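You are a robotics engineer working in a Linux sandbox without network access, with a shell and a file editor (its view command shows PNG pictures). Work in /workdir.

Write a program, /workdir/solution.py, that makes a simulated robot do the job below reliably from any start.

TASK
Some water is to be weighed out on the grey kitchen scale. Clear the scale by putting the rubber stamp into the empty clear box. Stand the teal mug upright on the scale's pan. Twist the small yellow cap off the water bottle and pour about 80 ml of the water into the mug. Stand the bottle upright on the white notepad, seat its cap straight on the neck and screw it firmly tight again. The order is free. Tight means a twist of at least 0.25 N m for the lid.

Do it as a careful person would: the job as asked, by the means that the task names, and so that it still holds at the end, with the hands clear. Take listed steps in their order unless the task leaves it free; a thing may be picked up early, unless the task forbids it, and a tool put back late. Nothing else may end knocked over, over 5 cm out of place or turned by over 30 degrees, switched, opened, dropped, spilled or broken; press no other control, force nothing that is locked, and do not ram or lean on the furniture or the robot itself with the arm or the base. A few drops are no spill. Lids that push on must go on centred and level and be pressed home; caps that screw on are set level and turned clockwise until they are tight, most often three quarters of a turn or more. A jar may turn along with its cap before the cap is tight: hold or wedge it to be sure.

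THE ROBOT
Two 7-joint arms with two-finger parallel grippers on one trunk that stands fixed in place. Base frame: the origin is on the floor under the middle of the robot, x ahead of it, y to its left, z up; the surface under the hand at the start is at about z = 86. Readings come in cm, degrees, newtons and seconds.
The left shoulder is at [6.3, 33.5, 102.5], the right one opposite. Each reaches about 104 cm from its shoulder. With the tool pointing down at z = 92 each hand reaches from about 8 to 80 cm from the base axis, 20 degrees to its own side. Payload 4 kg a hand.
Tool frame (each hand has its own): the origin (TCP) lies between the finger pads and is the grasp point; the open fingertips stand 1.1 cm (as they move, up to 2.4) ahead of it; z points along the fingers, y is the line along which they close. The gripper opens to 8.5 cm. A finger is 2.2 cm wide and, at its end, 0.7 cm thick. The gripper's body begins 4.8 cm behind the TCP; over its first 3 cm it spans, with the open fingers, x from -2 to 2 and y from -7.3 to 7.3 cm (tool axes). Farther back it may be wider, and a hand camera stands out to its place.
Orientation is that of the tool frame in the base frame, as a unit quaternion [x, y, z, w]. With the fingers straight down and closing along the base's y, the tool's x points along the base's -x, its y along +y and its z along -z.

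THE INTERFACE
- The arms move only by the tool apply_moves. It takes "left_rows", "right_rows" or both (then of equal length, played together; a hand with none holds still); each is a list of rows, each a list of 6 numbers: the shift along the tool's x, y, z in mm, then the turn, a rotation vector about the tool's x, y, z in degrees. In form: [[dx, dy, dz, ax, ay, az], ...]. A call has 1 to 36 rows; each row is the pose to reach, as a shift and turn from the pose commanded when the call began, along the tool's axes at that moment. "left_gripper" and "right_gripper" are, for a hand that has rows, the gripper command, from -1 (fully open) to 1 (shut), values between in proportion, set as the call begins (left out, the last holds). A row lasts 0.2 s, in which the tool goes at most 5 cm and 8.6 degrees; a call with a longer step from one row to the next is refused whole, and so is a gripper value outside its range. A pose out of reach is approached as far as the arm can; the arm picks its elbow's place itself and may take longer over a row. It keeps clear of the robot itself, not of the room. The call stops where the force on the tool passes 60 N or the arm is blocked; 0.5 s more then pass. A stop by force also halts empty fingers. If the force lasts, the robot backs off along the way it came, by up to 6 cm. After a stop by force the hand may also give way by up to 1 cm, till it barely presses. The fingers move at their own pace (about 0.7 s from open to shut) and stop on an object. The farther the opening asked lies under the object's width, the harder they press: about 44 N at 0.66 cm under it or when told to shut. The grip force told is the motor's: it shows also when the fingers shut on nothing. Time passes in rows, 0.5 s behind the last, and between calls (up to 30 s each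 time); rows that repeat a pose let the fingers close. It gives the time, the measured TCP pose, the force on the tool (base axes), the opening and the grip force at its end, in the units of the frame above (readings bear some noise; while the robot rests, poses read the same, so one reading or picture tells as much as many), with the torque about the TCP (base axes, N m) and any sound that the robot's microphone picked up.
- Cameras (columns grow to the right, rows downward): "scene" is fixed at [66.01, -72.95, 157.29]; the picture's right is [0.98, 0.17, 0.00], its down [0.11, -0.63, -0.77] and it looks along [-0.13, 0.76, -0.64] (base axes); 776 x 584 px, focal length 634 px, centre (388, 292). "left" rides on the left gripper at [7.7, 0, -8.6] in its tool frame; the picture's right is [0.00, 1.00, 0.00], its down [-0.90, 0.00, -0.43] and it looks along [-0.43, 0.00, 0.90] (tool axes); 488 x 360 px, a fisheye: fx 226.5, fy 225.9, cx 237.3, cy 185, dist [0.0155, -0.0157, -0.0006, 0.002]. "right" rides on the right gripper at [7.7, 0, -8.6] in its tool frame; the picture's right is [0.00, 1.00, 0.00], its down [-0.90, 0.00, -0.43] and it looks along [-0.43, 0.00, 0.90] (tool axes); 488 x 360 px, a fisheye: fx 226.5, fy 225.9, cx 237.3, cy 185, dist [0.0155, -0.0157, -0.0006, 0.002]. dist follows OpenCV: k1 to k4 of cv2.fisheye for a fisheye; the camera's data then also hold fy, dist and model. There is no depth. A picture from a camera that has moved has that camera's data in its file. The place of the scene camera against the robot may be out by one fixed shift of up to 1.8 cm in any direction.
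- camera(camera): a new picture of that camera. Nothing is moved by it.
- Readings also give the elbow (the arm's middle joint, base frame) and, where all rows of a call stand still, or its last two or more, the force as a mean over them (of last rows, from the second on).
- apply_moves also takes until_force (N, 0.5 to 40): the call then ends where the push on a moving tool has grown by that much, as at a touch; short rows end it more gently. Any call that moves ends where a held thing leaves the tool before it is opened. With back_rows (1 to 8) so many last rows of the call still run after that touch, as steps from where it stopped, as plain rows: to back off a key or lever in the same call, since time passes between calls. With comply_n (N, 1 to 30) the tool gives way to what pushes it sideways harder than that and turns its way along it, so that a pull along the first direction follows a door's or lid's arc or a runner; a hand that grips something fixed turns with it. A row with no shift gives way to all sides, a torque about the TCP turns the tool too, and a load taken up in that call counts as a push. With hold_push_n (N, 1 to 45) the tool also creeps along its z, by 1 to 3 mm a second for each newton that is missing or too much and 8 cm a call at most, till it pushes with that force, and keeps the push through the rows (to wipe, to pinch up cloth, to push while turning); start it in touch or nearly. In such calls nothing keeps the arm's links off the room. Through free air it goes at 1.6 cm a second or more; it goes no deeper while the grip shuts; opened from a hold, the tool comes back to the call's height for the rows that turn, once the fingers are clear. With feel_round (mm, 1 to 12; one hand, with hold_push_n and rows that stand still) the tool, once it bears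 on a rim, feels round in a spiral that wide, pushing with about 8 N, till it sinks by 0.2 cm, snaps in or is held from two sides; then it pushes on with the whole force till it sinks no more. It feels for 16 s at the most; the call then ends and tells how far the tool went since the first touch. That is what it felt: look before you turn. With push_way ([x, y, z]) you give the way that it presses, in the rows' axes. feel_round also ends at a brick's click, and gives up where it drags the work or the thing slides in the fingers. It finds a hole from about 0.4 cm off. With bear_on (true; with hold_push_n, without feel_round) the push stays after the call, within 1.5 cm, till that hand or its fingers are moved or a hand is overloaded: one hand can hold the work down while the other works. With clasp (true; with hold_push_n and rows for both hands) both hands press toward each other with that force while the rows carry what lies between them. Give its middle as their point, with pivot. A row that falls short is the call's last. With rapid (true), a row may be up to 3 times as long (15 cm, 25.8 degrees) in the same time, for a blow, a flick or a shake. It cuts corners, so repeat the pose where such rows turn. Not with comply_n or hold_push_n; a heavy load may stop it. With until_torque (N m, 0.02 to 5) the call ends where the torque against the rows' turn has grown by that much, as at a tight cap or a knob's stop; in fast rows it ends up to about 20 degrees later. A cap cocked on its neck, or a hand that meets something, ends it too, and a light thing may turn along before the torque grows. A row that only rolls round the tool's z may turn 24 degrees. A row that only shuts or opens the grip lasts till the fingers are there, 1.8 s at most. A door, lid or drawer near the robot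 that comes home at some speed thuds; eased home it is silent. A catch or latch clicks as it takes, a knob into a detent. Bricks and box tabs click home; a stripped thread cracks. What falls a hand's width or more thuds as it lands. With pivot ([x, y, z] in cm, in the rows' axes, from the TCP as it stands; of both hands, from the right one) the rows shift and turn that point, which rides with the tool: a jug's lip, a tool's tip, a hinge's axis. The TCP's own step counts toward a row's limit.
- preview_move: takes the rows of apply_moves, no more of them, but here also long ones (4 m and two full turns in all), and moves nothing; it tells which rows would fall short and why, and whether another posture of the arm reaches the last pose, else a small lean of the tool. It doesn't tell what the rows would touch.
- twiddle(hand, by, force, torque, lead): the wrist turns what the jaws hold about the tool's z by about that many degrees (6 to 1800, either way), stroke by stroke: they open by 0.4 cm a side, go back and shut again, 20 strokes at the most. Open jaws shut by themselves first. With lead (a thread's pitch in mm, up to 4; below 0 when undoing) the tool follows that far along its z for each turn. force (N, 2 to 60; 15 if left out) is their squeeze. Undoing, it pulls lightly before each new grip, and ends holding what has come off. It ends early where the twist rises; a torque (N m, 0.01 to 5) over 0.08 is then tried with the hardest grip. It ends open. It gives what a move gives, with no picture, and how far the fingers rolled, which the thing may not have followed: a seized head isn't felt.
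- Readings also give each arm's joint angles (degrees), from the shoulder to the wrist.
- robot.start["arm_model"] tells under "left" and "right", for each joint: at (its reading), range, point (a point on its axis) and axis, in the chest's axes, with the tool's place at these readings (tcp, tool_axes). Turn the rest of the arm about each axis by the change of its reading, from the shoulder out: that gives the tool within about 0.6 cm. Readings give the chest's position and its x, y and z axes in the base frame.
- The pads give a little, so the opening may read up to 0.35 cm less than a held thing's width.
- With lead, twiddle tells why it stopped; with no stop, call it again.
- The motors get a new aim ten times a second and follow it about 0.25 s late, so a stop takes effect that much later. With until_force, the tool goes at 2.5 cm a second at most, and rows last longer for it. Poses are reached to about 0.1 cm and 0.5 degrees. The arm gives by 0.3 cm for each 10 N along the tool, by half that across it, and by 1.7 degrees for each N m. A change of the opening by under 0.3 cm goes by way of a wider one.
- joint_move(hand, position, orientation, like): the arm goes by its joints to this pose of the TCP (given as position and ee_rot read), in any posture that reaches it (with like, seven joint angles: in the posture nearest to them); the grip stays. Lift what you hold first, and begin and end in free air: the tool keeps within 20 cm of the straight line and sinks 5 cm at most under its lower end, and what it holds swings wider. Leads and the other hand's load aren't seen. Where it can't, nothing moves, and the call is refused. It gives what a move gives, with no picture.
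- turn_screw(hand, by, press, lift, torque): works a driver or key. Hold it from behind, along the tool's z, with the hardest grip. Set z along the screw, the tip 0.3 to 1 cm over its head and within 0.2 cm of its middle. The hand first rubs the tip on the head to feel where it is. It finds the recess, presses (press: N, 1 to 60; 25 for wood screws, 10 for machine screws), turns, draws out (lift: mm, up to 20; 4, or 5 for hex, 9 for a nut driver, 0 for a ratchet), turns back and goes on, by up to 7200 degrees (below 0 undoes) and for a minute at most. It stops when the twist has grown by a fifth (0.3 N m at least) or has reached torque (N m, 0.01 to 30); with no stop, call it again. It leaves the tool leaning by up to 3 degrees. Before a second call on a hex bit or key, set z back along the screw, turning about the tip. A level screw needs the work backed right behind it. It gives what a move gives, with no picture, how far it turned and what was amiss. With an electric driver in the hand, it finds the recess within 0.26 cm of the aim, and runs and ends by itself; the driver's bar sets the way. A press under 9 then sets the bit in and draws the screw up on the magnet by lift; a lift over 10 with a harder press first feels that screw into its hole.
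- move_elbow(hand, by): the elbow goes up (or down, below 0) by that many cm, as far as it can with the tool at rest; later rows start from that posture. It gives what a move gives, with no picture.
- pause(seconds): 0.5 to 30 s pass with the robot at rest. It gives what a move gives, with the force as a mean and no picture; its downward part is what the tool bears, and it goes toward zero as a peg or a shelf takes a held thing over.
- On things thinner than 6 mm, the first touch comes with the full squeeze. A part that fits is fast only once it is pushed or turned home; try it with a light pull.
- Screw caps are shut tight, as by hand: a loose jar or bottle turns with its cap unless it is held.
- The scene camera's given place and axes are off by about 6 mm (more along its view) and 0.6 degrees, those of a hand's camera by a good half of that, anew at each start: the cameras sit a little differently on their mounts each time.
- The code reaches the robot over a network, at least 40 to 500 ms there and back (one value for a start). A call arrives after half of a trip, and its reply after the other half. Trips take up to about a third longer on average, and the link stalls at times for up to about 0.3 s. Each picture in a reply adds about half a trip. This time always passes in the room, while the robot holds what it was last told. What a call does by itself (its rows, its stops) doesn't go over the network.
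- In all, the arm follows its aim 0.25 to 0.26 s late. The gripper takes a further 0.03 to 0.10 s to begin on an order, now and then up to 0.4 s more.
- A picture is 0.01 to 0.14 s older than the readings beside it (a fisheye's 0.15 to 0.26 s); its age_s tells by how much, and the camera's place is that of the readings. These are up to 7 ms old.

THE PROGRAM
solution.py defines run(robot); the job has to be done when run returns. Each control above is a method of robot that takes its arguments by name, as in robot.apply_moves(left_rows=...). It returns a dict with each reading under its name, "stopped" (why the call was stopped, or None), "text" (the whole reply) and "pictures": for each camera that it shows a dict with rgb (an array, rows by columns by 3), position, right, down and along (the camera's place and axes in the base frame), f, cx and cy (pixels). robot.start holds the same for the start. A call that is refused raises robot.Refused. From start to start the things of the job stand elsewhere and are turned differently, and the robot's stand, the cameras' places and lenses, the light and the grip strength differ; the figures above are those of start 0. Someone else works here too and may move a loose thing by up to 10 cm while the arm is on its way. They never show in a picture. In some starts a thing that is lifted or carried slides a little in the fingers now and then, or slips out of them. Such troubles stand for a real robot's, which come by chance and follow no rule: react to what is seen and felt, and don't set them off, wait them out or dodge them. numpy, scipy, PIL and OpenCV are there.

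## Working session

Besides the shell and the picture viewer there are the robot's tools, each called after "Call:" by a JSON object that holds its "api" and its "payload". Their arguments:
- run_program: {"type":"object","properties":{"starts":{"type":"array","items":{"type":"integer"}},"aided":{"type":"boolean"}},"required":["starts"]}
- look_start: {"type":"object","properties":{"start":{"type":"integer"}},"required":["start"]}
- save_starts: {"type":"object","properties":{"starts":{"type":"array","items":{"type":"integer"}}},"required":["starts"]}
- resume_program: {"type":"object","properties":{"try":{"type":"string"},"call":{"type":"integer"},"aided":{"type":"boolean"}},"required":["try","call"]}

Start 0 reads:
t: 0.0
left_position: [33.95, 16.25, 120.64]
left_ee_rot: [0.0, 1.0, 0.0, 0.0]
left_force: [-0.5, -0.8, -0.3]
left_torque: [-0.03, -0.01, 0.0]
left_finger_gap: 8.53
left_grip_force: 0.0
left_joint angles: [30.2, 2.7, -0.5, 74.4, 0.0, 103.0, 149.3]
left_elbow: [7.93, 32.12, 144.6]
right_position: [34.45, -15.09, 118.4]
right_ee_rot: [0.0, 1.0, 0.0, 0.0]
right_force: [0.4, 0.1, 0.3]
right_torque: [0.02, -0.02, 0.01]
right_finger_gap: 8.53
right_grip_force: 0.1
right_joint angles: [29.4, 3.6, -2.8, 77.5, 0.2, 98.9, 147.8]
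right_elbow: [8.22, -32.37, 144.43]
chest position: [-0.01, 0.0, 102.49]
chest axes: [[1.0, -0.0002, 0.0], [0.0002, 1.0, 0.0], [0.0, 0.0, 1.0]]
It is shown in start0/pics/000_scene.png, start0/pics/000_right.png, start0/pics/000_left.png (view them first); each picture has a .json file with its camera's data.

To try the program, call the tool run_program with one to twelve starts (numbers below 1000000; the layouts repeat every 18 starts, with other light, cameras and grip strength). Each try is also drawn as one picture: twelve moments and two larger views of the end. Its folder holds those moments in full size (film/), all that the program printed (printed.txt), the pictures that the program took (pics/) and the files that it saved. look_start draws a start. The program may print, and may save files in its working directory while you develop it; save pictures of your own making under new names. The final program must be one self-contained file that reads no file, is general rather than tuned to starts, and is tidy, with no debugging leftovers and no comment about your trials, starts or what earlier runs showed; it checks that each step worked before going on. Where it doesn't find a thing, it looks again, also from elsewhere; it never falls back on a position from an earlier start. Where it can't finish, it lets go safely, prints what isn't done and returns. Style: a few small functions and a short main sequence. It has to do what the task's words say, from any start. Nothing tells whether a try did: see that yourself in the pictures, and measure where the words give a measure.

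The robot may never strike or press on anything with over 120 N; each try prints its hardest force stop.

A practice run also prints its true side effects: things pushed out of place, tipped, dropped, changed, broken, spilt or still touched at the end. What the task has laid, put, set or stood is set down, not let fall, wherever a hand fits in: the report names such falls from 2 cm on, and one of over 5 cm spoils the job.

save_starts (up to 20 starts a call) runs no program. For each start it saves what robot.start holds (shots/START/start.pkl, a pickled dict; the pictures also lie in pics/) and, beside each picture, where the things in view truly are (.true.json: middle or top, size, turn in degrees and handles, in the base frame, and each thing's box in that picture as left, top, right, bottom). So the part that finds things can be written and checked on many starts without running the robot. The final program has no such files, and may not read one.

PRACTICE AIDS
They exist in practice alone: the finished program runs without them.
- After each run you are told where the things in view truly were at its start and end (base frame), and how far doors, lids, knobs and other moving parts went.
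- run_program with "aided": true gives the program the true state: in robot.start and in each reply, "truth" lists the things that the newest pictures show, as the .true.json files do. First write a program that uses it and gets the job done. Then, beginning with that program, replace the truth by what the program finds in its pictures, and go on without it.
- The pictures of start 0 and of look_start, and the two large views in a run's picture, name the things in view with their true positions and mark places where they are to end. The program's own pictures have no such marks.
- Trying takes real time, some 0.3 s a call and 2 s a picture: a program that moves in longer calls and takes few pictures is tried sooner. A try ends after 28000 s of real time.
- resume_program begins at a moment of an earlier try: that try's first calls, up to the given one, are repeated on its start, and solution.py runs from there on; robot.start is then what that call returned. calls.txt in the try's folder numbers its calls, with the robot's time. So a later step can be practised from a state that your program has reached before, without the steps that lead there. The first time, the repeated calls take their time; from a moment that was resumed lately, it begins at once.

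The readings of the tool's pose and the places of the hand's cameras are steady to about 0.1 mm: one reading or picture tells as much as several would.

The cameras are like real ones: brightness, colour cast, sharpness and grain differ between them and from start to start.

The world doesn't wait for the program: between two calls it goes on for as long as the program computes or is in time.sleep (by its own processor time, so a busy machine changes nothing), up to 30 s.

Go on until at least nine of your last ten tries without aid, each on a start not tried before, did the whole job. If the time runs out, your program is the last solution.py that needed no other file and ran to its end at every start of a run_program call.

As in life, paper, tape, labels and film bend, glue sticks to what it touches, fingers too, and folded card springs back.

```bash
cd /workdir && ls -laR . | head -50 && cat start0/pics/*.json; nproc; free -g; python3 -c "import cv2, scipy, numpy; print(cv2.__version__, scipy.__version__, numpy.__version__)"; pip list 2>/dev/null | head -80
```

```text
.:
total 16
drwxr-xr-x  4 agent agent 4096 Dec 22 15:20 .
drwxr-xr-x 22 root  root  4096 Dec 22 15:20 ..
drwxr-xr-x  2 agent agent 4096 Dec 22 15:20 pics
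drwxr-xr-x  3 agent agent 4096 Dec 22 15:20 start0

./pics:
total 8
drwxr-xr-x 2 agent agent 4096 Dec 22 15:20 .
drwxr-xr-x 4 agent agent 4096 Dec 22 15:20 ..

./start0:
total 12
drwxr-xr-x 3 agent agent 4096 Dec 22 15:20 .
drwxr-xr-x 4 agent agent 4096 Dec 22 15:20 ..
drwxr-xr-x 2 agent agent 4096 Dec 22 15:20 pics

./start0/pics:
total 1040
drwxr-xr-x 2 agent agent   4096 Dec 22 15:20 .
drwxr-xr-x 3 agent agent   4096 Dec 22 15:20 ..
-rw-r--r-- 1 agent agent    267 Jan  1  1970 000_left.json
-rw-r--r-- 1 agent agent 226101 Jan  1  1970 000_left.png
-rw-r--r-- 1 agent agent    269 Jan  1  1970 000_right.json
-rw-r--r-- 1 agent agent 222151 Jan  1  1970 000_right.png
-rw-r--r-- 1 agent agent    193 Jan  1  1970 000_scene.json
-rw-r--r-- 1 agent agent 588344 Jan  1  1970 000_scene.png
{"position": [26.32, 16.26, 129.25], "right": [-0.0013, 1.0, 0.0012], "down": [0.903, 0.0007, 0.4296], "along": [0.4296, 0.0016, -0.903], "f": 226.5, "cx": 237.3, "cy": 185.0, "fy": 225.9, "dist": [0.0155, -0.0157, -0.0006, 0.002], "model": "fisheye", "age_s": 0.199}{"position": [26.71, -15.0, 127.05], "right": [-0.0014, 1.0, 0.0011], "down": [0.9031, 0.0008, 0.4294], "along": [0.4294, 0.0015, -0.9031], "f": 226.5, "cx": 237.3, "cy": 185.0, "fy": 225.9, "dist": [0.0155, -0.0157, -0.0006, 0.002], "model": "fisheye", "age_s": 0.223}{"position": [66.01, -72.95, 157.29], "right": [0.985, 0.1727, 0.0], "down": [0.1101, -0.628, -0.7704], "along": [-0.133, 0.7588, -0.6376], "f": 633.5, "cx": 388.0, "cy": 292.0, "age_s": 0.026}2
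               total        used        free      shared  buff/cache   available
Mem:               3           0           3           0           0           3
Swap:              0           0           0
4.12.0 1.16.1 2.3.5
```

View /workdir/start0/pics/000_scene.png

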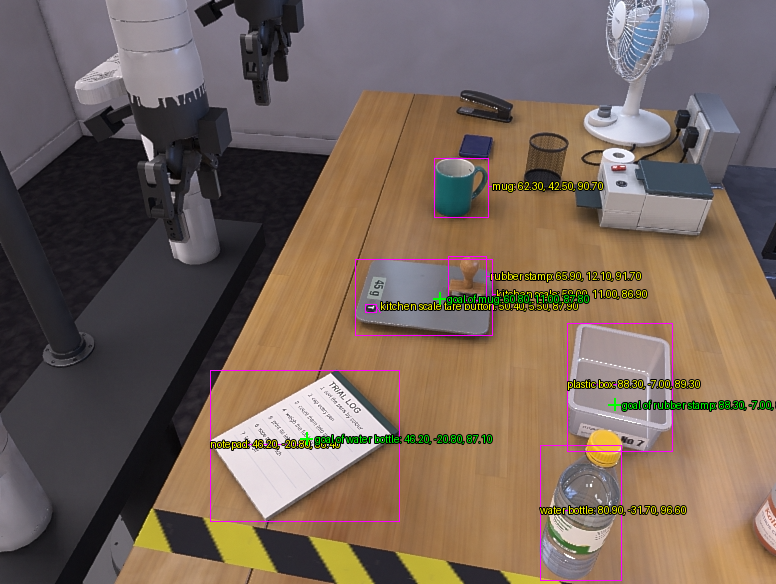

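View /workdir/start0/pics/000_right.png

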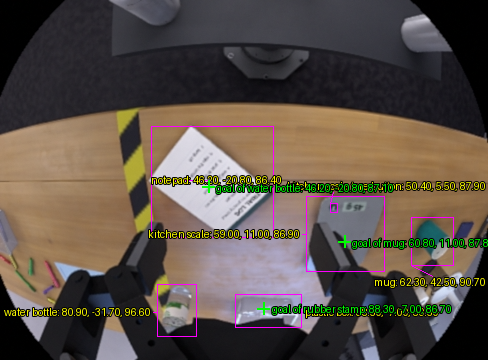

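View /workdir/start0/pics/000_left.png

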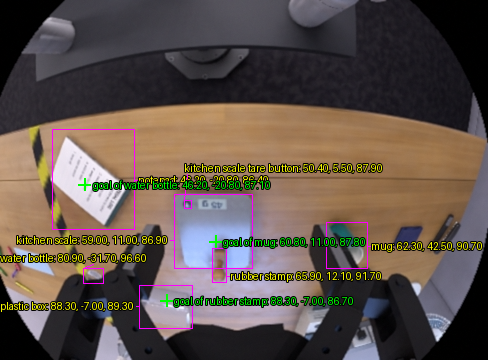

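Call:
{"api": "save_starts", "payload": {"starts": [0,1,2,3,4,5,6,7,8,9,10,11,12,13,14,15,16,17]}}

```text
shots/0: start.pkl, pics/000_scene.true.json, pics/000_right.true.json, pics/000_left.true.json
shots/1: start.pkl, pics/000_scene.true.json, pics/000_right.true.json, pics/000_left.true.json
shots/2: start.pkl, pics/000_scene.true.json, pics/000_right.true.json, pics/000_left.true.json
shots/3: start.pkl, pics/000_scene.true.json, pics/000_right.true.json, pics/000_left.true.json
shots/4: start.pkl, pics/000_scene.true.json, pics/000_right.true.json, pics/000_left.true.json
shots/5: start.pkl, pics/000_scene.true.json, pics/000_right.true.json, pics/000_left.true.json
shots/6: start.pkl, pics/000_scene.true.json, pics/000_right.true.json, pics/000_left.true.json
shots/7: start.pkl, pics/000_scene.true.json, pics/000_right.true.json, pics/000_left.true.json
shots/8: start.pkl, pics/000_scene.true.json, pics/000_right.true.json, pics/000_left.true.json
shots/9: start.pkl, pics/000_scene.true.json, pics/000_right.true.json, pics/000_left.true.json
shots/10: start.pkl, pics/000_scene.true.json, pics/000_right.true.json, pics/000_left.true.json
shots/11: start.pkl, pics/000_scene.true.json, pics/000_right.true.json, pics/000_left.true.json
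shots/12: start.pkl, pics/000_scene.true.json, pics/000_right.true.json, pics/000_left.true.json
shots/13: start.pkl, pics/000_scene.true.json, pics/000_right.true.json, pics/000_left.true.json
shots/14: start.pkl, pics/000_scene.true.json, pics/000_right.true.json, pics/000_left.true.json
shots/15: start.pkl, pics/000_scene.true.json, pics/000_right.true.json, pics/000_left.true.json
shots/16: start.pkl, pics/000_scene.true.json, pics/000_right.true.json, pics/000_left.true.json
shots/17: start.pkl, pics/000_scene.true.json, pics/000_right.true.json, pics/000_left.true.json
```

```bash
cd /workdir && ls -R shots/0; cat shots/0/pics/000_scene.true.json; python3 -c "
import pickle
d=pickle.load(open('shots/0/start.pkl','rb'))
for k,v in d.items():
    if k=='pictures':
        for c,p in v.items(): print(c,{a:(b if a!='rgb' else b.shape) for a,b in p.items()})
    else: print(k,':',v)
"
```

```text
shots/0:
pics
start.pkl

shots/0/pics:
000_left.json
000_left.png
000_left.true.json
000_right.json
000_right.png
000_right.true.json
000_scene.json
000_scene.png
000_scene.true.json
{"time_s": 0.0, "things": [{"name": "rubber stamp", "centre": [65.9, 12.1, 91.7], "size": [6.2, 3.2, 7.8], "yaw": -2.0, "tilt": 0, "foot_top_z": [87.8, 95.6], "handles": [[65.9, 12.1, 93.9]], "box": [448, 256, 486, 300]}, {"name": "plastic box", "centre": [88.3, -7.0, 89.3], "size": [13.2, 17.4, 6.6], "yaw": -8.0, "tilt": 0, "foot_top_z": [86.0, 92.6], "box": [567, 323, 672, 451]}, {"name": "mug", "centre": [62.3, 42.5, 90.7], "size": [11.6, 7.8, 9.5], "yaw": 31.0, "tilt": 0, "foot_top_z": [86.0, 95.5], "handles": [[66.9, 45.3, 91.5]], "box": [434, 158, 488, 217]}, {"name": "kitchen scale pan", "top": [60.8, 11.0, 87.8], "size": [14.6, 14.0], "yaw": -90.0}, {"name": "water bottle", "centre": [80.9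, -31.7, 96.6], "size": [6.4, 6.4, 21.3], "yaw": -53.0, "tilt": 0, "foot_top_z": [86.0, 107.3], "box": [540, 445, 621, 580]}, {"name": "notepad", "centre": [46.2, -20.8, 86.4], "size": [14.8, 21.0, 0.8], "yaw": -42.0, "tilt": 0, "foot_top_z": [86.0, 86.8], "box": [210, 370, 399, 521]}, {"name": "kitchen scale tare button", "centre": [50.4, 5.5, 87.9], "handles": [[50.4, 5.5, 88.1]], "moves": "slides", "axis": [0.0, 0.0, -1.0], "now": -0.0, "shut_open": [0.0, 0.2], "box": [365, 304, 376, 312]}, {"name": "kitchen scale", "centre": [59.0, 11.0, 86.9], "size": [17.0, 22.0, 1.8], "yaw": -90.0, "tilt": 0, "foot_top_z": [86.0, 87.8], "box": [355, 259, 492, 335]}]}stopped : None
text : t: 0.0
left_position: [33.95, 16.25, 120.64]
left_ee_rot: [0.0, 1.0, 0.0, 0.0]
left_force: [-0.5, -0.8, -0.3]
left_torque: [-0.03, -0.01, 0.0]
left_finger_gap: 8.53
left_grip_force: 0.0
left_joint angles: [30.2, 2.7, -0.5, 74.4, 0.0, 103.0, 149.3]
left_elbow: [7.93, 32.12, 144.6]
right_position: [34.45, -15.09, 118.4]
right_ee_rot: [0.0, 1.0, 0.0, 0.0]
right_force: [0.4, 0.1, 0.3]
right_torque: [0.02, -0.02, 0.01]
right_finger_gap: 8.53
right_grip_force: 0.1
right_joint angles: [29.4, 3.6, -2.8, 77.5, 0.2, 98.9, 147.8]
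right_elbow: [8.22, -32.37, 144.43]
chest position: [-0.01, 0.0, 102.49]
chest axes: [[1.0, -0.0002, 0.0], [0.0002, 1.0, 0.0], [0.0, 0.0, 1.0]]
t : 0.0
left_position : [33.95, 16.25, 120.64]
left_ee_rot : [0.0, 1.0, 0.0, 0.0]
left_force : [-0.5, -0.8, -0.3]
left_torque : [-0.03, -0.01, 0.0]
left_finger_gap : 8.53
left_grip_force : 0.0
left_joint angles : [30.2, 2.7, -0.5, 74.4, 0.0, 103.0, 149.3]
left_elbow : [7.93, 32.12, 144.6]
right_position : [34.45, -15.09, 118.4]
right_ee_rot : [0.0, 1.0, 0.0, 0.0]
right_force : [0.4, 0.1, 0.3]
right_torque : [0.02, -0.02, 0.01]
right_finger_gap : 8.53
right_grip_force : 0.1
right_joint angles : [29.4, 3.6, -2.8, 77.5, 0.2, 98.9, 147.8]
right_elbow : [8.22, -32.37, 144.43]
chest position : [-0.01, 0.0, 102.49]
chest axes : [[1.0, -0.0002, 0.0], [0.0002, 1.0, 0.0], [0.0, 0.0, 1.0]]
scene {'position': array([ 66.01, -72.95, 157.29]), 'right': array([0.985 , 0.1727, 0.    ]), 'down': array([ 0.1101, -0.628 , -0.7704]), 'along': array([-0.133 ,  0.7588, -0.6376]), 'f': 633.5, 'cx': 388.0, 'cy': 292.0, 'age_s': 0.026, 'rgb': (584, 776, 3)}
right {'position': array([ 26.71, -15.  , 127.05]), 'right': array([-0.0014,  1.    ,  0.0011]), 'down': array([9.031e-01, 8.000e-04, 4.294e-01]), 'along': array([ 0.4294,  0.0015, -0.9031]), 'f': 226.5, 'cx': 237.3, 'cy': 185.0, 'fy': 225.9, 'dist': array([ 0.0155, -0.0157, -0.0006,  0.002 ]), 'model': 'fisheye', 'age_s': 0.223, 'rgb': (360, 488, 3)}
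left {'position': array([ 26.32,  16.26, 129.25]), 'right': array([-0.0013,  1.    ,  0.0012]), 'down': array([9.030e-01, 7.000e-04, 4.296e-01]), 'along': array([ 0.4296,  0.0016, -0.903 ]), 'f': 226.5, 'cx': 237.3, 'cy': 185.0, 'fy': 225.9, 'dist': array([ 0.0155, -0.0157, -0.0006,  0.002 ]), 'model': 'fisheye', 'age_s': 0.199, 'rgb': (360, 488, 3)}
arm_model : {'left': {'at': [30.22, 2.65, -0.54, 74.36, 0.03, 102.98, 149.25], 'range': [[-175.0, 175.0], [-126.0, 126.0], [-175.0, 175.0], [2.0, 145.0], [-175.0, 175.0], [-117.0, 117.0], [-175.0, 175.0]], 'point': [[6.0, 33.0, -12.84], [6.27, 33.46, 0.0], [7.43, 33.53, 21.02], [7.95, 32.49, 42.03], [25.08, 21.55, 46.71], [33.94, 16.26, 49.1], [33.93, 16.25, 32.35]], 'axis': [[0.0, 0.0, -1.0], [0.5033, 0.8641, 0.0], [0.04, -0.0233, 0.9989], [0.5114, 0.8593, -0.0004], [0.8374, -0.4982, 0.2247], [0.5113, 0.8594, 0.0], [0.0001, -0.0001, -1.0]], 'slides': [False, False, False, False, False, False, False], 'tcp': [33.93, 16.24, 18.15], 'tool_axes': [[-1.0, 0.0001, -0.0001], [0.0001, 1.0, -0.0001], [0.0001, -0.0001, -1.0]]}, 'right': {'at': [29.43, 3.57, -2.75, 77.52, 0.17, 98.91, 147.84], 'range': [[-175.0, 175.0], [-126.0, 126.0], [-175.0, 175.0], [2.0, 145.0], [-175.0, 175.0], [-117.0, 117.0], [-175.0, 175.0]], 'point': [[6.0, -33.0, -12.84], [6.26, -33.47, 0.0], [7.72, -33.38, 21.0], [8.52, -32.2, 42.0], [25.62, -20.7, 45.23], [34.47, -15.11, 46.87], [34.46, -15.1, 30.12]], 'axis': [[0.0, 0.0, 1.0], [-0.4914, 0.871, 0.0], [-0.0543, -0.0306, -0.9981], [-0.5325, 0.8464, 0.003], [-0.8364, -0.5257, -0.1549], [-0.5322, 0.8466, 0.0001], [0.0, -0.0001, 1.0]], 'slides': [False, False, False, False, False, False, False], 'tcp': [34.46, -15.1, 15.92], 'tool_axes': [[-1.0, 0.0001, 0.0], [0.0001, 1.0, 0.0001], [0.0, 0.0001, -1.0]]}}
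```

```bash
cd /workdir && python3 -c "
import json,pickle
import numpy as np
for s in range(18):
    T={}
    for c in ['left','right','scene']:
        for t in json.load(open(f'shots/{s}/pics/000_{c}.true.json'))['things']: T[t['name']]=t
    sc=[t['name'] for t in json.load(open(f'shots/{s}/pics/000_scene.true.json'))['things']]
    d=pickle.load(open(f'shots/{s}/start.pkl','rb'))
    print('---',s,d['pictures']['scene']['position'],d['pictures']['scene']['f'],d['chest position'],d['left_position'],d['right_position'], 'missing in scene',set(T)-set(sc))
    for n in sorted(T):
        t=T[n]; print('   ',n,t.get('centre',t.get('top')),t.get('size'),t.get('yaw'),t.get('foot_top_z'),t.get('handles'))
"
python3 -c "
import pickle,cv2,numpy as np
for k in range(3):
    ims=[]
    for s in range(6*k,6*k+6):
        d=pickle.load(open(f'/workdir/shots/{s}/start.pkl','rb'))
        im=d['pictures']['scene']['rgb'][:,:,::-1].copy()
        cv2.putText(im,str(s),(10,30),0,1,(0,255,255),2)
        ims.append(cv2.resize(im,(776,584)))
    cv2.imwrite(f'/workdir/pics/m{k}.png',np.vstack([np.hstack(ims[i:i+2]) for i in (0,2,4)]))
"
```

```text
--- 0 [ 66.01 -72.95 157.29] 633.5 [-0.01, 0.0, 102.49] [33.95, 16.25, 120.64] [34.45, -15.09, 118.4] missing in scene set()
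    kitchen scale [59.0, 11.0, 86.9] [17.0, 22.0, 1.8] -90.0 [86.0, 87.8] None
    kitchen scale pan [60.8, 11.0, 87.8] [14.6, 14.0] -90.0 None None
    kitchen scale tare button [50.4, 5.5, 87.9] None None None [[50.4, 5.5, 88.1]]
    mug [62.3, 42.5, 90.7] [11.6, 7.8, 9.5] 31.0 [86.0, 95.5] [[66.9, 45.3, 91.5]]
    notepad [46.2, -20.8, 86.4] [14.8, 21.0, 0.8] -42.0 [86.0, 86.8] None
    plastic box [88.3, -7.0, 89.3] [13.2, 17.4, 6.6] -8.0 [86.0, 92.6] None
    rubber stamp [65.9, 12.1, 91.7] [6.2, 3.2, 7.8] -2.0 [87.8, 95.6] [[65.9, 12.1, 93.9]]
    water bottle [80.9, -31.7, 96.6] [6.4, 6.4, 21.3] -53.0 [86.0, 107.3] None
--- 1 [ 67.28  -3.82 197.81] 630.6 [-0.01, -0.0, 102.49] [36.52, 9.02, 118.41] [31.3, -20.86, 121.16] missing in scene set()
    kitchen scale [59.0, 6.0, 86.9] [17.0, 22.0, 1.8] -90.0 [86.0, 87.8] None
    kitchen scale pan [60.8, 6.0, 87.8] [14.6, 14.0] -90.0 None None
    kitchen scale tare button [50.4, 0.5, 87.9] None None None [[50.4, 0.5, 88.1]]
    lid [39.6, -34.1, 107.0] [3.2, 3.2, 1.3] 167.0 [106.3, 107.6] None
    mug [50.0, 22.9, 90.7] [11.6, 7.8, 9.5] 63.0 [86.0, 95.5] [[52.5, 27.7, 91.5]]
    notepad [50.1, -15.9, 86.4] [14.8, 21.0, 0.8] 170.0 [86.0, 86.8] None
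    plastic box [75.1, -14.7, 89.3] [13.2, 17.4, 6.6] -101.0 [86.0, 92.6] None
    rubber stamp [62.3, 2.9, 91.7] [6.2, 3.2, 7.8] -13.0 [87.8, 95.6] [[62.3, 2.9, 93.9]]
    water bottle [39.6, -34.1, 96.6] [6.4, 6.4, 21.3] 167.0 [86.0, 107.3] None
--- 2 [ 68.36 -27.14 203.47] 467.1 [-0.0, -0.01, 102.47] [36.26, 9.96, 118.4] [33.37, -17.37, 122.28] missing in scene set()
    kitchen scale [59.0, 6.0, 86.9] [17.0, 22.0, 1.8] -90.0 [86.0, 87.8] None
    kitchen scale pan [60.8, 6.0, 87.8] [14.6, 14.0] -90.0 None None
    kitchen scale tare button [50.4, 0.5, 87.9] None None None [[50.4, 0.5, 88.1]]
    lid [48.6, -34.1, 107.0] [3.2, 3.2, 1.3] 157.0 [106.3, 107.6] None
    mug [44.5, 42.7, 90.7] [11.6, 7.8, 9.5] 83.0 [86.0, 95.5] [[45.2, 48.0, 91.5]]
    notepad [68.2, -19.5, 86.4] [14.8, 21.0, 0.8] -138.0 [86.0, 86.8] None
    plastic box [93.5, -2.7, 89.3] [13.2, 17.4, 6.6] -128.0 [86.0, 92.6] None
    rubber stamp [64.9, 1.3, 91.7] [6.2, 3.2, 7.8] -158.0 [87.8, 95.6] [[64.9, 1.3, 93.9]]
    water bottle [48.6, -34.1, 96.6] [6.4, 6.4, 21.3] 157.0 [86.0, 107.3] None
--- 3 [ 33.15  88.92 211.95] 647.7 [-0.01, 0.01, 102.46] [34.37, 15.28, 118.42] [33.7, -16.72, 120.81] missing in scene set()
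    kitchen scale [59.0, 6.0, 86.9] [17.0, 22.0, 1.8] -90.0 [86.0, 87.8] None
    kitchen scale pan [60.8, 6.0, 87.8] [14.6, 14.0] -90.0 None None
    kitchen scale tare button [50.4, 0.5, 87.9] None None None [[50.4, 0.5, 88.1]]
    lid [54.5, -38.8, 107.0] [3.2, 3.2, 1.3] -128.0 [106.3, 107.6] None
    mug [48.7, 45.4, 90.7] [11.6, 7.8, 9.5] -116.0 [86.0, 95.5] [[46.4, 40.5, 91.5]]
    notepad [67.8, -17.6, 86.4] [14.8, 21.0, 0.8] 85.0 [86.0, 86.8] None
    plastic box [94.4, 0.9, 89.3] [13.2, 17.4, 6.6] -70.0 [86.0, 92.6] None
    rubber stamp [67.8, 3.4, 91.7] [6.2, 3.2, 7.8] 122.0 [87.8, 95.6] [[67.8, 3.4, 93.9]]
    water bottle [54.5, -38.8, 96.6] [6.4, 6.4, 21.3] -128.0 [86.0, 107.3] None
--- 4 [ 85.43 -14.34 192.31] 549.8 [-0.0, 0.0, 102.47] [36.72, 8.21, 118.39] [33.3, -17.51, 118.38] missing in scene set()
    kitchen scale [59.0, 1.0, 86.9] [17.0, 22.0, 1.8] -90.0 [86.0, 87.8] None
    kitchen scale pan [60.8, 1.0, 87.8] [14.6, 14.0] -90.0 None None
    kitchen scale tare button [50.4, -4.5, 87.9] None None None [[50.4, -4.5, 88.1]]
    mug [54.9, 16.4, 90.7] [11.6, 7.8, 9.5] -161.0 [86.0, 95.5] [[49.8, 14.7, 91.5]]
    notepad [45.3, -36.6, 86.4] [14.8, 21.0, 0.8] 144.0 [86.0, 86.8] None
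    plastic box [86.7, -6.5, 89.3] [13.2, 17.4, 6.6] -137.0 [86.0, 92.6] None
    rubber stamp [54.5, 3.7, 91.7] [6.2, 3.2, 7.8] 135.0 [87.8, 95.6] [[54.5, 3.7, 93.9]]
    water bottle [77.1, -32.4, 96.6] [6.4, 6.4, 21.3] -175.0 [86.0, 107.3] None
--- 5 [ 45.14  62.85 178.3 ] 573.1 [0.01, -0.0, 102.48] [34.81, 14.26, 118.42] [34.49, -15.0, 118.4] missing in scene set()
    kitchen scale [54.0, 6.0, 86.9] [17.0, 22.0, 1.8] -90.0 [86.0, 87.8] None
    kitchen scale pan [55.8, 6.0, 87.8] [14.6, 14.0] -90.0 None None
    kitchen scale tare button [45.4, 0.5, 87.9] None None None [[45.4, 0.5, 88.1]]
    lid [45.3, -29.6, 107.0] [3.2, 3.2, 1.3] -127.0 [106.3, 107.6] None
    mug [45.8, 30.9, 90.7] [11.6, 7.8, 9.5] 4.0 [86.0, 95.5] [[51.1, 31.3, 91.5]]
    notepad [52.9, -14.4, 86.4] [14.8, 21.0, 0.8] -89.0 [86.0, 86.8] None
    plastic box [87.3, -2.3, 89.3] [13.2, 17.4, 6.6] -94.0 [86.0, 92.6] None
    rubber stamp [62.1, 11.5, 91.7] [6.2, 3.2, 7.8] 128.0 [87.8, 95.6] [[62.1, 11.5, 93.9]]
    water bottle [45.3, -29.6, 96.6] [6.4, 6.4, 21.3] -127.0 [86.0, 107.3] None
--- 6 [ 50.48 131.74 230.27] 802.3 [-0.0, 0.01, 102.49] [34.01, 54.0, 118.39] [33.34, -17.45, 118.39] missing in scene set()
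    kitchen scale pan [65.8, 6.0, 87.8] [14.6, 14.0] -90.0 None None
    kitchen scale tare button [55.4, 0.5, 87.9] None None None [[55.4, 0.5, 88.1]]
    lid [49.6, -35.5, 107.0] [3.2, 3.2, 1.3] -131.0 [106.3, 107.6] None
    mug [78.4, 26.7, 90.7] [11.6, 7.8, 9.5] -55.0 [86.0, 95.5] [[81.5, 22.3, 91.5]]
    notepad [47.2, -12.7, 86.4] [14.8, 21.0, 0.8] -90.0 [86.0, 86.8] None
    plastic box [86.5, -15.8, 89.3] [13.2, 17.4, 6.6] -138.0 [86.0, 92.6] None
    rubber stamp [66.4, 9.1, 91.7] [6.2, 3.2, 7.8] -4.0 [87.8, 95.6] [[66.4, 9.1, 93.9]]
    water bottle [49.6, -35.5, 96.6] [6.4, 6.4, 21.3] -131.0 [86.0, 107.3] None
--- 7 [ 50.18  12.41 204.4 ] 610.8 [-0.01, 0.0, 102.47] [46.53, 57.84, 118.42] [38.65, -24.9, 118.42] missing in scene set()
    ink pad [64.0, 59.0, 86.6] [10.0, 7.0, 1.2] -94.0 [86.0, 87.2] None
    kitchen scale pan [60.8, 1.0, 87.8] [14.6, 14.0] -90.0 None None
    kitchen scale tare button [50.4, -4.5, 87.9] None None None [[50.4, -4.5, 88.1]]
    lid [53.0, -40.5, 107.0] [3.2, 3.2, 1.3] 119.0 [106.3, 107.6] None
    mug [68.8, 17.3, 90.7] [11.6, 7.8, 9.5] -88.0 [86.0, 95.5] [[69.0, 11.9, 91.5]]
    notepad [46.2, -21.5, 86.4] [14.8, 21.0, 0.8] -56.0 [86.0, 86.8] None
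    plastic box [78.6, -7.6, 89.3] [13.2, 17.4, 6.6] -1.0 [86.0, 92.6] None
    rubber stamp [66.3, -1.8, 91.7] [6.2, 3.2, 7.8] -17.0 [87.8, 95.6] [[66.3, -1.8, 93.9]]
    stapler [65.0, 78.0, 87.6] [15.0, 3.8, 3.2] -15.0 [86.0, 89.2] None
    stapler arm [65.2, 78.0, 90.1] None None None [[61.2, 79.0, 91.6]]
    water bottle [53.0, -40.5, 96.6] [6.4, 6.4, 21.3] 119.0 [86.0, 107.3] None
--- 8 [ 70.21  38.41 225.21] 802.3 [0.01, -0.02, 102.47] [35.27, 13.05, 118.39] [34.94, -13.98, 118.41] missing in scene set()
    kitchen scale [54.0, 1.0, 86.9] [17.0, 22.0, 1.8] -90.0 [86.0, 87.8] None
    kitchen scale pan [55.8, 1.0, 87.8] [14.6, 14.0] -90.0 None None
    kitchen scale tare button [45.4, -4.5, 87.9] None None None [[45.4, -4.5, 88.1]]
    lid [68.3, -29.0, 107.0] [3.2, 3.2, 1.3] 7.0 [106.3, 107.6] None
    mug [53.6, 34.6, 90.7] [11.6, 7.8, 9.5] -34.0 [86.0, 95.5] [[58.0, 31.6, 91.5]]
    notepad [43.8, -18.2, 86.4] [14.8, 21.0, 0.8] 84.0 [86.0, 86.8] None
    plastic box [77.7, -8.5, 89.3] [13.2, 17.4, 6.6] -19.0 [86.0, 92.6] None
    rubber stamp [48.6, 6.9, 91.7] [6.2, 3.2, 7.8] 2.0 [87.8, 95.6] [[48.6, 6.9, 93.9]]
    water bottle [68.3, -29.0, 96.6] [6.4, 6.4, 21.3] 7.0 [86.0, 107.3] None
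--- 9 [ 78.86  29.72 192.95] 724.6 [-0.01, 0.01, 102.47] [34.5, 15.01, 118.4] [35.52, -12.38, 118.39] missing in scene set()
    kitchen scale [59.0, 6.0, 86.9] [17.0, 22.0, 1.8] -90.0 [86.0, 87.8] None
    kitchen scale pan [60.8, 6.0, 87.8] [14.6, 14.0] -90.0 None None
    kitchen scale tare button [50.4, 0.5, 87.9] None None None [[50.4, 0.5, 88.1]]
    lid [72.0, -15.8, 107.0] [3.2, 3.2, 1.3] 83.0 [106.3, 107.6] None
    mug [54.9, 33.2, 90.7] [11.6, 7.8, 9.5] -108.0 [86.0, 95.5] [[53.2, 28.1, 91.5]]
    notepad [42.3, -17.5, 86.4] [14.8, 21.0, 0.8] 36.0 [86.0, 86.8] None
    plastic box [87.1, -7.6, 89.3] [13.2, 17.4, 6.6] -173.0 [86.0, 92.6] None
    rubber stamp [55.9, 3.8, 91.7] [6.2, 3.2, 7.8] -29.0 [87.8, 95.6] [[55.9, 3.8, 93.9]]
    water bottle [72.0, -15.8, 96.6] [6.4, 6.4, 21.3] 83.0 [86.0, 107.3] None
--- 10 [ 67.64   2.38 200.9 ] 550.9 [0.02, 0.0, 102.47] [34.44, 15.12, 122.6] [35.12, -13.48, 118.39] missing in scene set()
    kitchen scale pan [65.8, 6.0, 87.8] [14.6, 14.0] -90.0 None None
    kitchen scale tare button [55.4, 0.5, 87.9] None None None [[55.4, 0.5, 88.1]]
    mug [67.1, 30.4, 90.7] [11.6, 7.8, 9.5] -12.0 [86.0, 95.5] [[72.3, 29.2, 91.5]]
    notepad [45.9, -34.0, 86.4] [14.8, 21.0, 0.8] -12.0 [86.0, 86.8] None
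    plastic box [91.3, -0.7, 89.3] [13.2, 17.4, 6.6] -156.0 [86.0, 92.6] None
    rubber stamp [59.3, 10.0, 91.7] [6.2, 3.2, 7.8] -5.0 [87.8, 95.6] [[59.3, 10.0, 93.9]]
    water bottle [85.0, -23.5, 96.6] [6.4, 6.4, 21.3] 95.0 [86.0, 107.3] None
--- 11 [ 76.13 -18.36 200.94] 542.1 [0.01, 0.01, 102.48] [35.84, 11.44, 118.4] [30.85, -21.55, 122.94] missing in scene set()
    kitchen scale [54.0, 6.0, 86.9] [17.0, 22.0, 1.8] -90.0 [86.0, 87.8] None
    kitchen scale pan [55.8, 6.0, 87.8] [14.6, 14.0] -90.0 None None
    kitchen scale tare button [45.4, 0.5, 87.9] None None None [[45.4, 0.5, 88.1]]
    lid [39.9, -34.3, 107.0] [3.2, 3.2, 1.3] 9.0 [106.3, 107.6] None
    mug [30.3, 30.2, 90.7] [11.6, 7.8, 9.5] -147.0 [86.0, 95.5] [[25.8, 27.3, 91.5]]
    notepad [37.4, -17.2, 86.4] [14.8, 21.0, 0.8] 74.0 [86.0, 86.8] None
    plastic box [80.4, -13.9, 89.3] [13.2, 17.4, 6.6] -34.0 [86.0, 92.6] None
    rubber stamp [61.9, 4.9, 91.7] [6.2, 3.2, 7.8] 96.0 [87.8, 95.6] [[61.9, 4.9, 93.9]]
    water bottle [39.9, -34.3, 96.6] [6.4, 6.4, 21.3] 9.0 [86.0, 107.3] None
--- 12 [ 41.35 -97.7  182.98] 802.3 [-0.0, 0.0, 102.48] [31.33, 57.16, 118.39] [33.34, -17.44, 118.4] missing in scene set()
    kitchen scale pan [60.8, 11.0, 87.8] [14.6, 14.0] -90.0 None None
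    kitchen scale tare button [50.4, 5.5, 87.9] None None None [[50.4, 5.5, 88.1]]
    lid [54.8, -28.3, 107.0] [3.2, 3.2, 1.3] -52.0 [106.3, 107.6] None
    mug [56.1, 36.4, 90.7] [11.6, 7.8, 9.5] 160.0 [86.0, 95.5] [[51.1, 38.2, 91.5]]
    notepad [61.2, -8.8, 86.4] [14.8, 21.0, 0.8] 104.0 [86.0, 86.8] None
    plastic box [88.7, -1.8, 89.3] [13.2, 17.4, 6.6] -82.0 [86.0, 92.6] None
    rubber stamp [65.4, 17.1, 91.7] [6.2, 3.2, 7.8] 42.0 [87.8, 95.6] [[65.4, 17.1, 93.9]]
    water bottle [54.8, -28.3, 96.6] [6.4, 6.4, 21.3] -52.0 [86.0, 107.3] None
--- 13 [104.84  64.45 165.2 ] 619.5 [-0.01, -0.01, 102.49] [36.15, 10.4, 118.4] [33.93, -16.23, 118.41] missing in scene set()
    kitchen scale [54.0, 1.0, 86.9] [17.0, 22.0, 1.8] -90.0 [86.0, 87.8] None
    kitchen scale pan [55.8, 1.0, 87.8] [14.6, 14.0] -90.0 None None
    kitchen scale tare button [45.4, -4.5, 87.9] None None None [[45.4, -4.5, 88.1]]
    lid [44.7, -34.5, 107.0] [3.2, 3.2, 1.3] -154.0 [106.3, 107.6] None
    mug [43.1, 40.5, 90.7] [11.6, 7.8, 9.5] -127.0 [86.0, 95.5] [[39.9, 36.2, 91.5]]
    notepad [46.9, -18.8, 86.4] [14.8, 21.0, 0.8] 105.0 [86.0, 86.8] None
    plastic box [73.6, -26.6, 89.3] [13.2, 17.4, 6.6] -60.0 [86.0, 92.6] None
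    rubber stamp [61.9, -1.2, 91.7] [6.2, 3.2, 7.8] -105.0 [87.8, 95.6] [[61.9, -1.2, 93.9]]
    water bottle [44.7, -34.5, 96.6] [6.4, 6.4, 21.3] -154.0 [86.0, 107.3] None
--- 14 [ 78.24  -0.34 195.38] 602.4 [0.0, -0.01, 102.47] [35.71, 11.89, 118.43] [32.1, -19.57, 123.18] missing in scene set()
    kitchen scale [54.0, 1.0, 86.9] [17.0, 22.0, 1.8] -90.0 [86.0, 87.8] None
    kitchen scale pan [55.8, 1.0, 87.8] [14.6, 14.0] -90.0 None None
    kitchen scale tare button [45.4, -4.5, 87.9] None None None [[45.4, -4.5, 88.1]]
    lid [44.6, -37.3, 107.0] [3.2, 3.2, 1.3] 178.0 [106.3, 107.6] None
    mug [71.7, 33.6, 90.7] [11.6, 7.8, 9.5] -35.0 [86.0, 95.5] [[76.1, 30.5, 91.5]]
    notepad [38.5, -20.8, 86.4] [14.8, 21.0, 0.8] -74.0 [86.0, 86.8] None
    plastic box [71.3, -21.6, 89.3] [13.2, 17.4, 6.6] 18.0 [86.0, 92.6] None
    rubber stamp [49.2, -1.6, 91.7] [6.2, 3.2, 7.8] -60.0 [87.8, 95.6] [[49.2, -1.6, 93.9]]
    water bottle [44.6, -37.3, 96.6] [6.4, 6.4, 21.3] 178.0 [86.0, 107.3] None
--- 15 [ 84.4   11.88 188.3 ] 638.2 [-0.0, 0.0, 102.5] [35.99, 10.93, 118.4] [32.47, -18.97, 121.56] missing in scene set()
    kitchen scale [59.0, 1.0, 86.9] [17.0, 22.0, 1.8] -90.0 [86.0, 87.8] None
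    kitchen scale pan [60.8, 1.0, 87.8] [14.6, 14.0] -90.0 None None
    kitchen scale tare button [50.4, -4.5, 87.9] None None None [[50.4, -4.5, 88.1]]
    mug [73.1, 21.8, 90.7] [11.6, 7.8, 9.5] 85.0 [86.0, 95.5] [[73.5, 27.1, 91.5]]
    notepad [59.2, -27.8, 86.4] [14.8, 21.0, 0.8] -176.0 [86.0, 86.8] None
    plastic box [89.3, -6.7, 89.3] [13.2, 17.4, 6.6] 156.0 [86.0, 92.6] None
    rubber stamp [58.1, -0.1, 91.7] [6.2, 3.2, 7.8] 149.0 [87.8, 95.6] [[58.1, -0.1, 93.9]]
    water bottle [76.0, -34.7, 96.6] [6.4, 6.4, 21.3] 176.0 [86.0, 107.3] None
--- 16 [ 71.01 -19.31 203.28] 447.9 [0.0, 0.01, 102.46] [35.29, 13.07, 118.4] [35.52, -12.38, 122.57] missing in scene set()
    kitchen scale [54.0, 6.0, 86.9] [17.0, 22.0, 1.8] -90.0 [86.0, 87.8] None
    kitchen scale pan [55.8, 6.0, 87.8] [14.6, 14.0] -90.0 None None
    kitchen scale tare button [45.4, 0.5, 87.9] None None None [[45.4, 0.5, 88.1]]
    lid [72.0, -18.3, 107.0] [3.2, 3.2, 1.3] 77.0 [106.3, 107.6] None
    mug [38.4, 45.4, 90.7] [11.6, 7.8, 9.5] -3.0 [86.0, 95.5] [[43.7, 45.1, 91.5]]
    notepad [47.3, -19.8, 86.4] [14.8, 21.0, 0.8] 44.0 [86.0, 86.8] None
    plastic box [88.5, -5.3, 89.3] [13.2, 17.4, 6.6] -138.0 [86.0, 92.6] None
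    rubber stamp [59.6, 6.7, 91.7] [6.2, 3.2, 7.8] 62.0 [87.8, 95.6] [[59.6, 6.7, 93.9]]
    water bottle [72.0, -18.3, 96.6] [6.4, 6.4, 21.3] 77.0 [86.0, 107.3] None
--- 17 [ 27.04  19.42 197.97] 499.6 [0.0, 0.0, 102.47] [31.93, 19.87, 124.65] [34.62, -14.7, 118.4] missing in scene set()
    kitchen scale [59.0, 6.0, 86.9] [17.0, 22.0, 1.8] -90.0 [86.0, 87.8] None
    kitchen scale pan [60.8, 6.0, 87.8] [14.6, 14.0] -90.0 None None
    kitchen scale tare button [50.4, 0.5, 87.9] None None None [[50.4, 0.5, 88.1]]
    lid [73.6, -12.7, 107.0] [3.2, 3.2, 1.3] -100.0 [106.3, 107.6] None
    mug [53.0, 47.4, 90.7] [11.6, 7.8, 9.5] -41.0 [86.0, 95.5] [[57.0, 43.9, 91.5]]
    notepad [51.3, -29.4, 86.4] [14.8, 21.0, 0.8] 1.0 [86.0, 86.8] None
    plastic box [90.2, -2.2, 89.3] [13.2, 17.4, 6.6] -59.0 [86.0, 92.6] None
    rubber stamp [63.4, 10.4, 91.7] [6.2, 3.2, 7.8] 147.0 [87.8, 95.6] [[63.4, 10.4, 93.9]]
    water bottle [73.6, -12.7, 96.6] [6.4, 6.4, 21.3] -100.0 [86.0, 107.3] None
```

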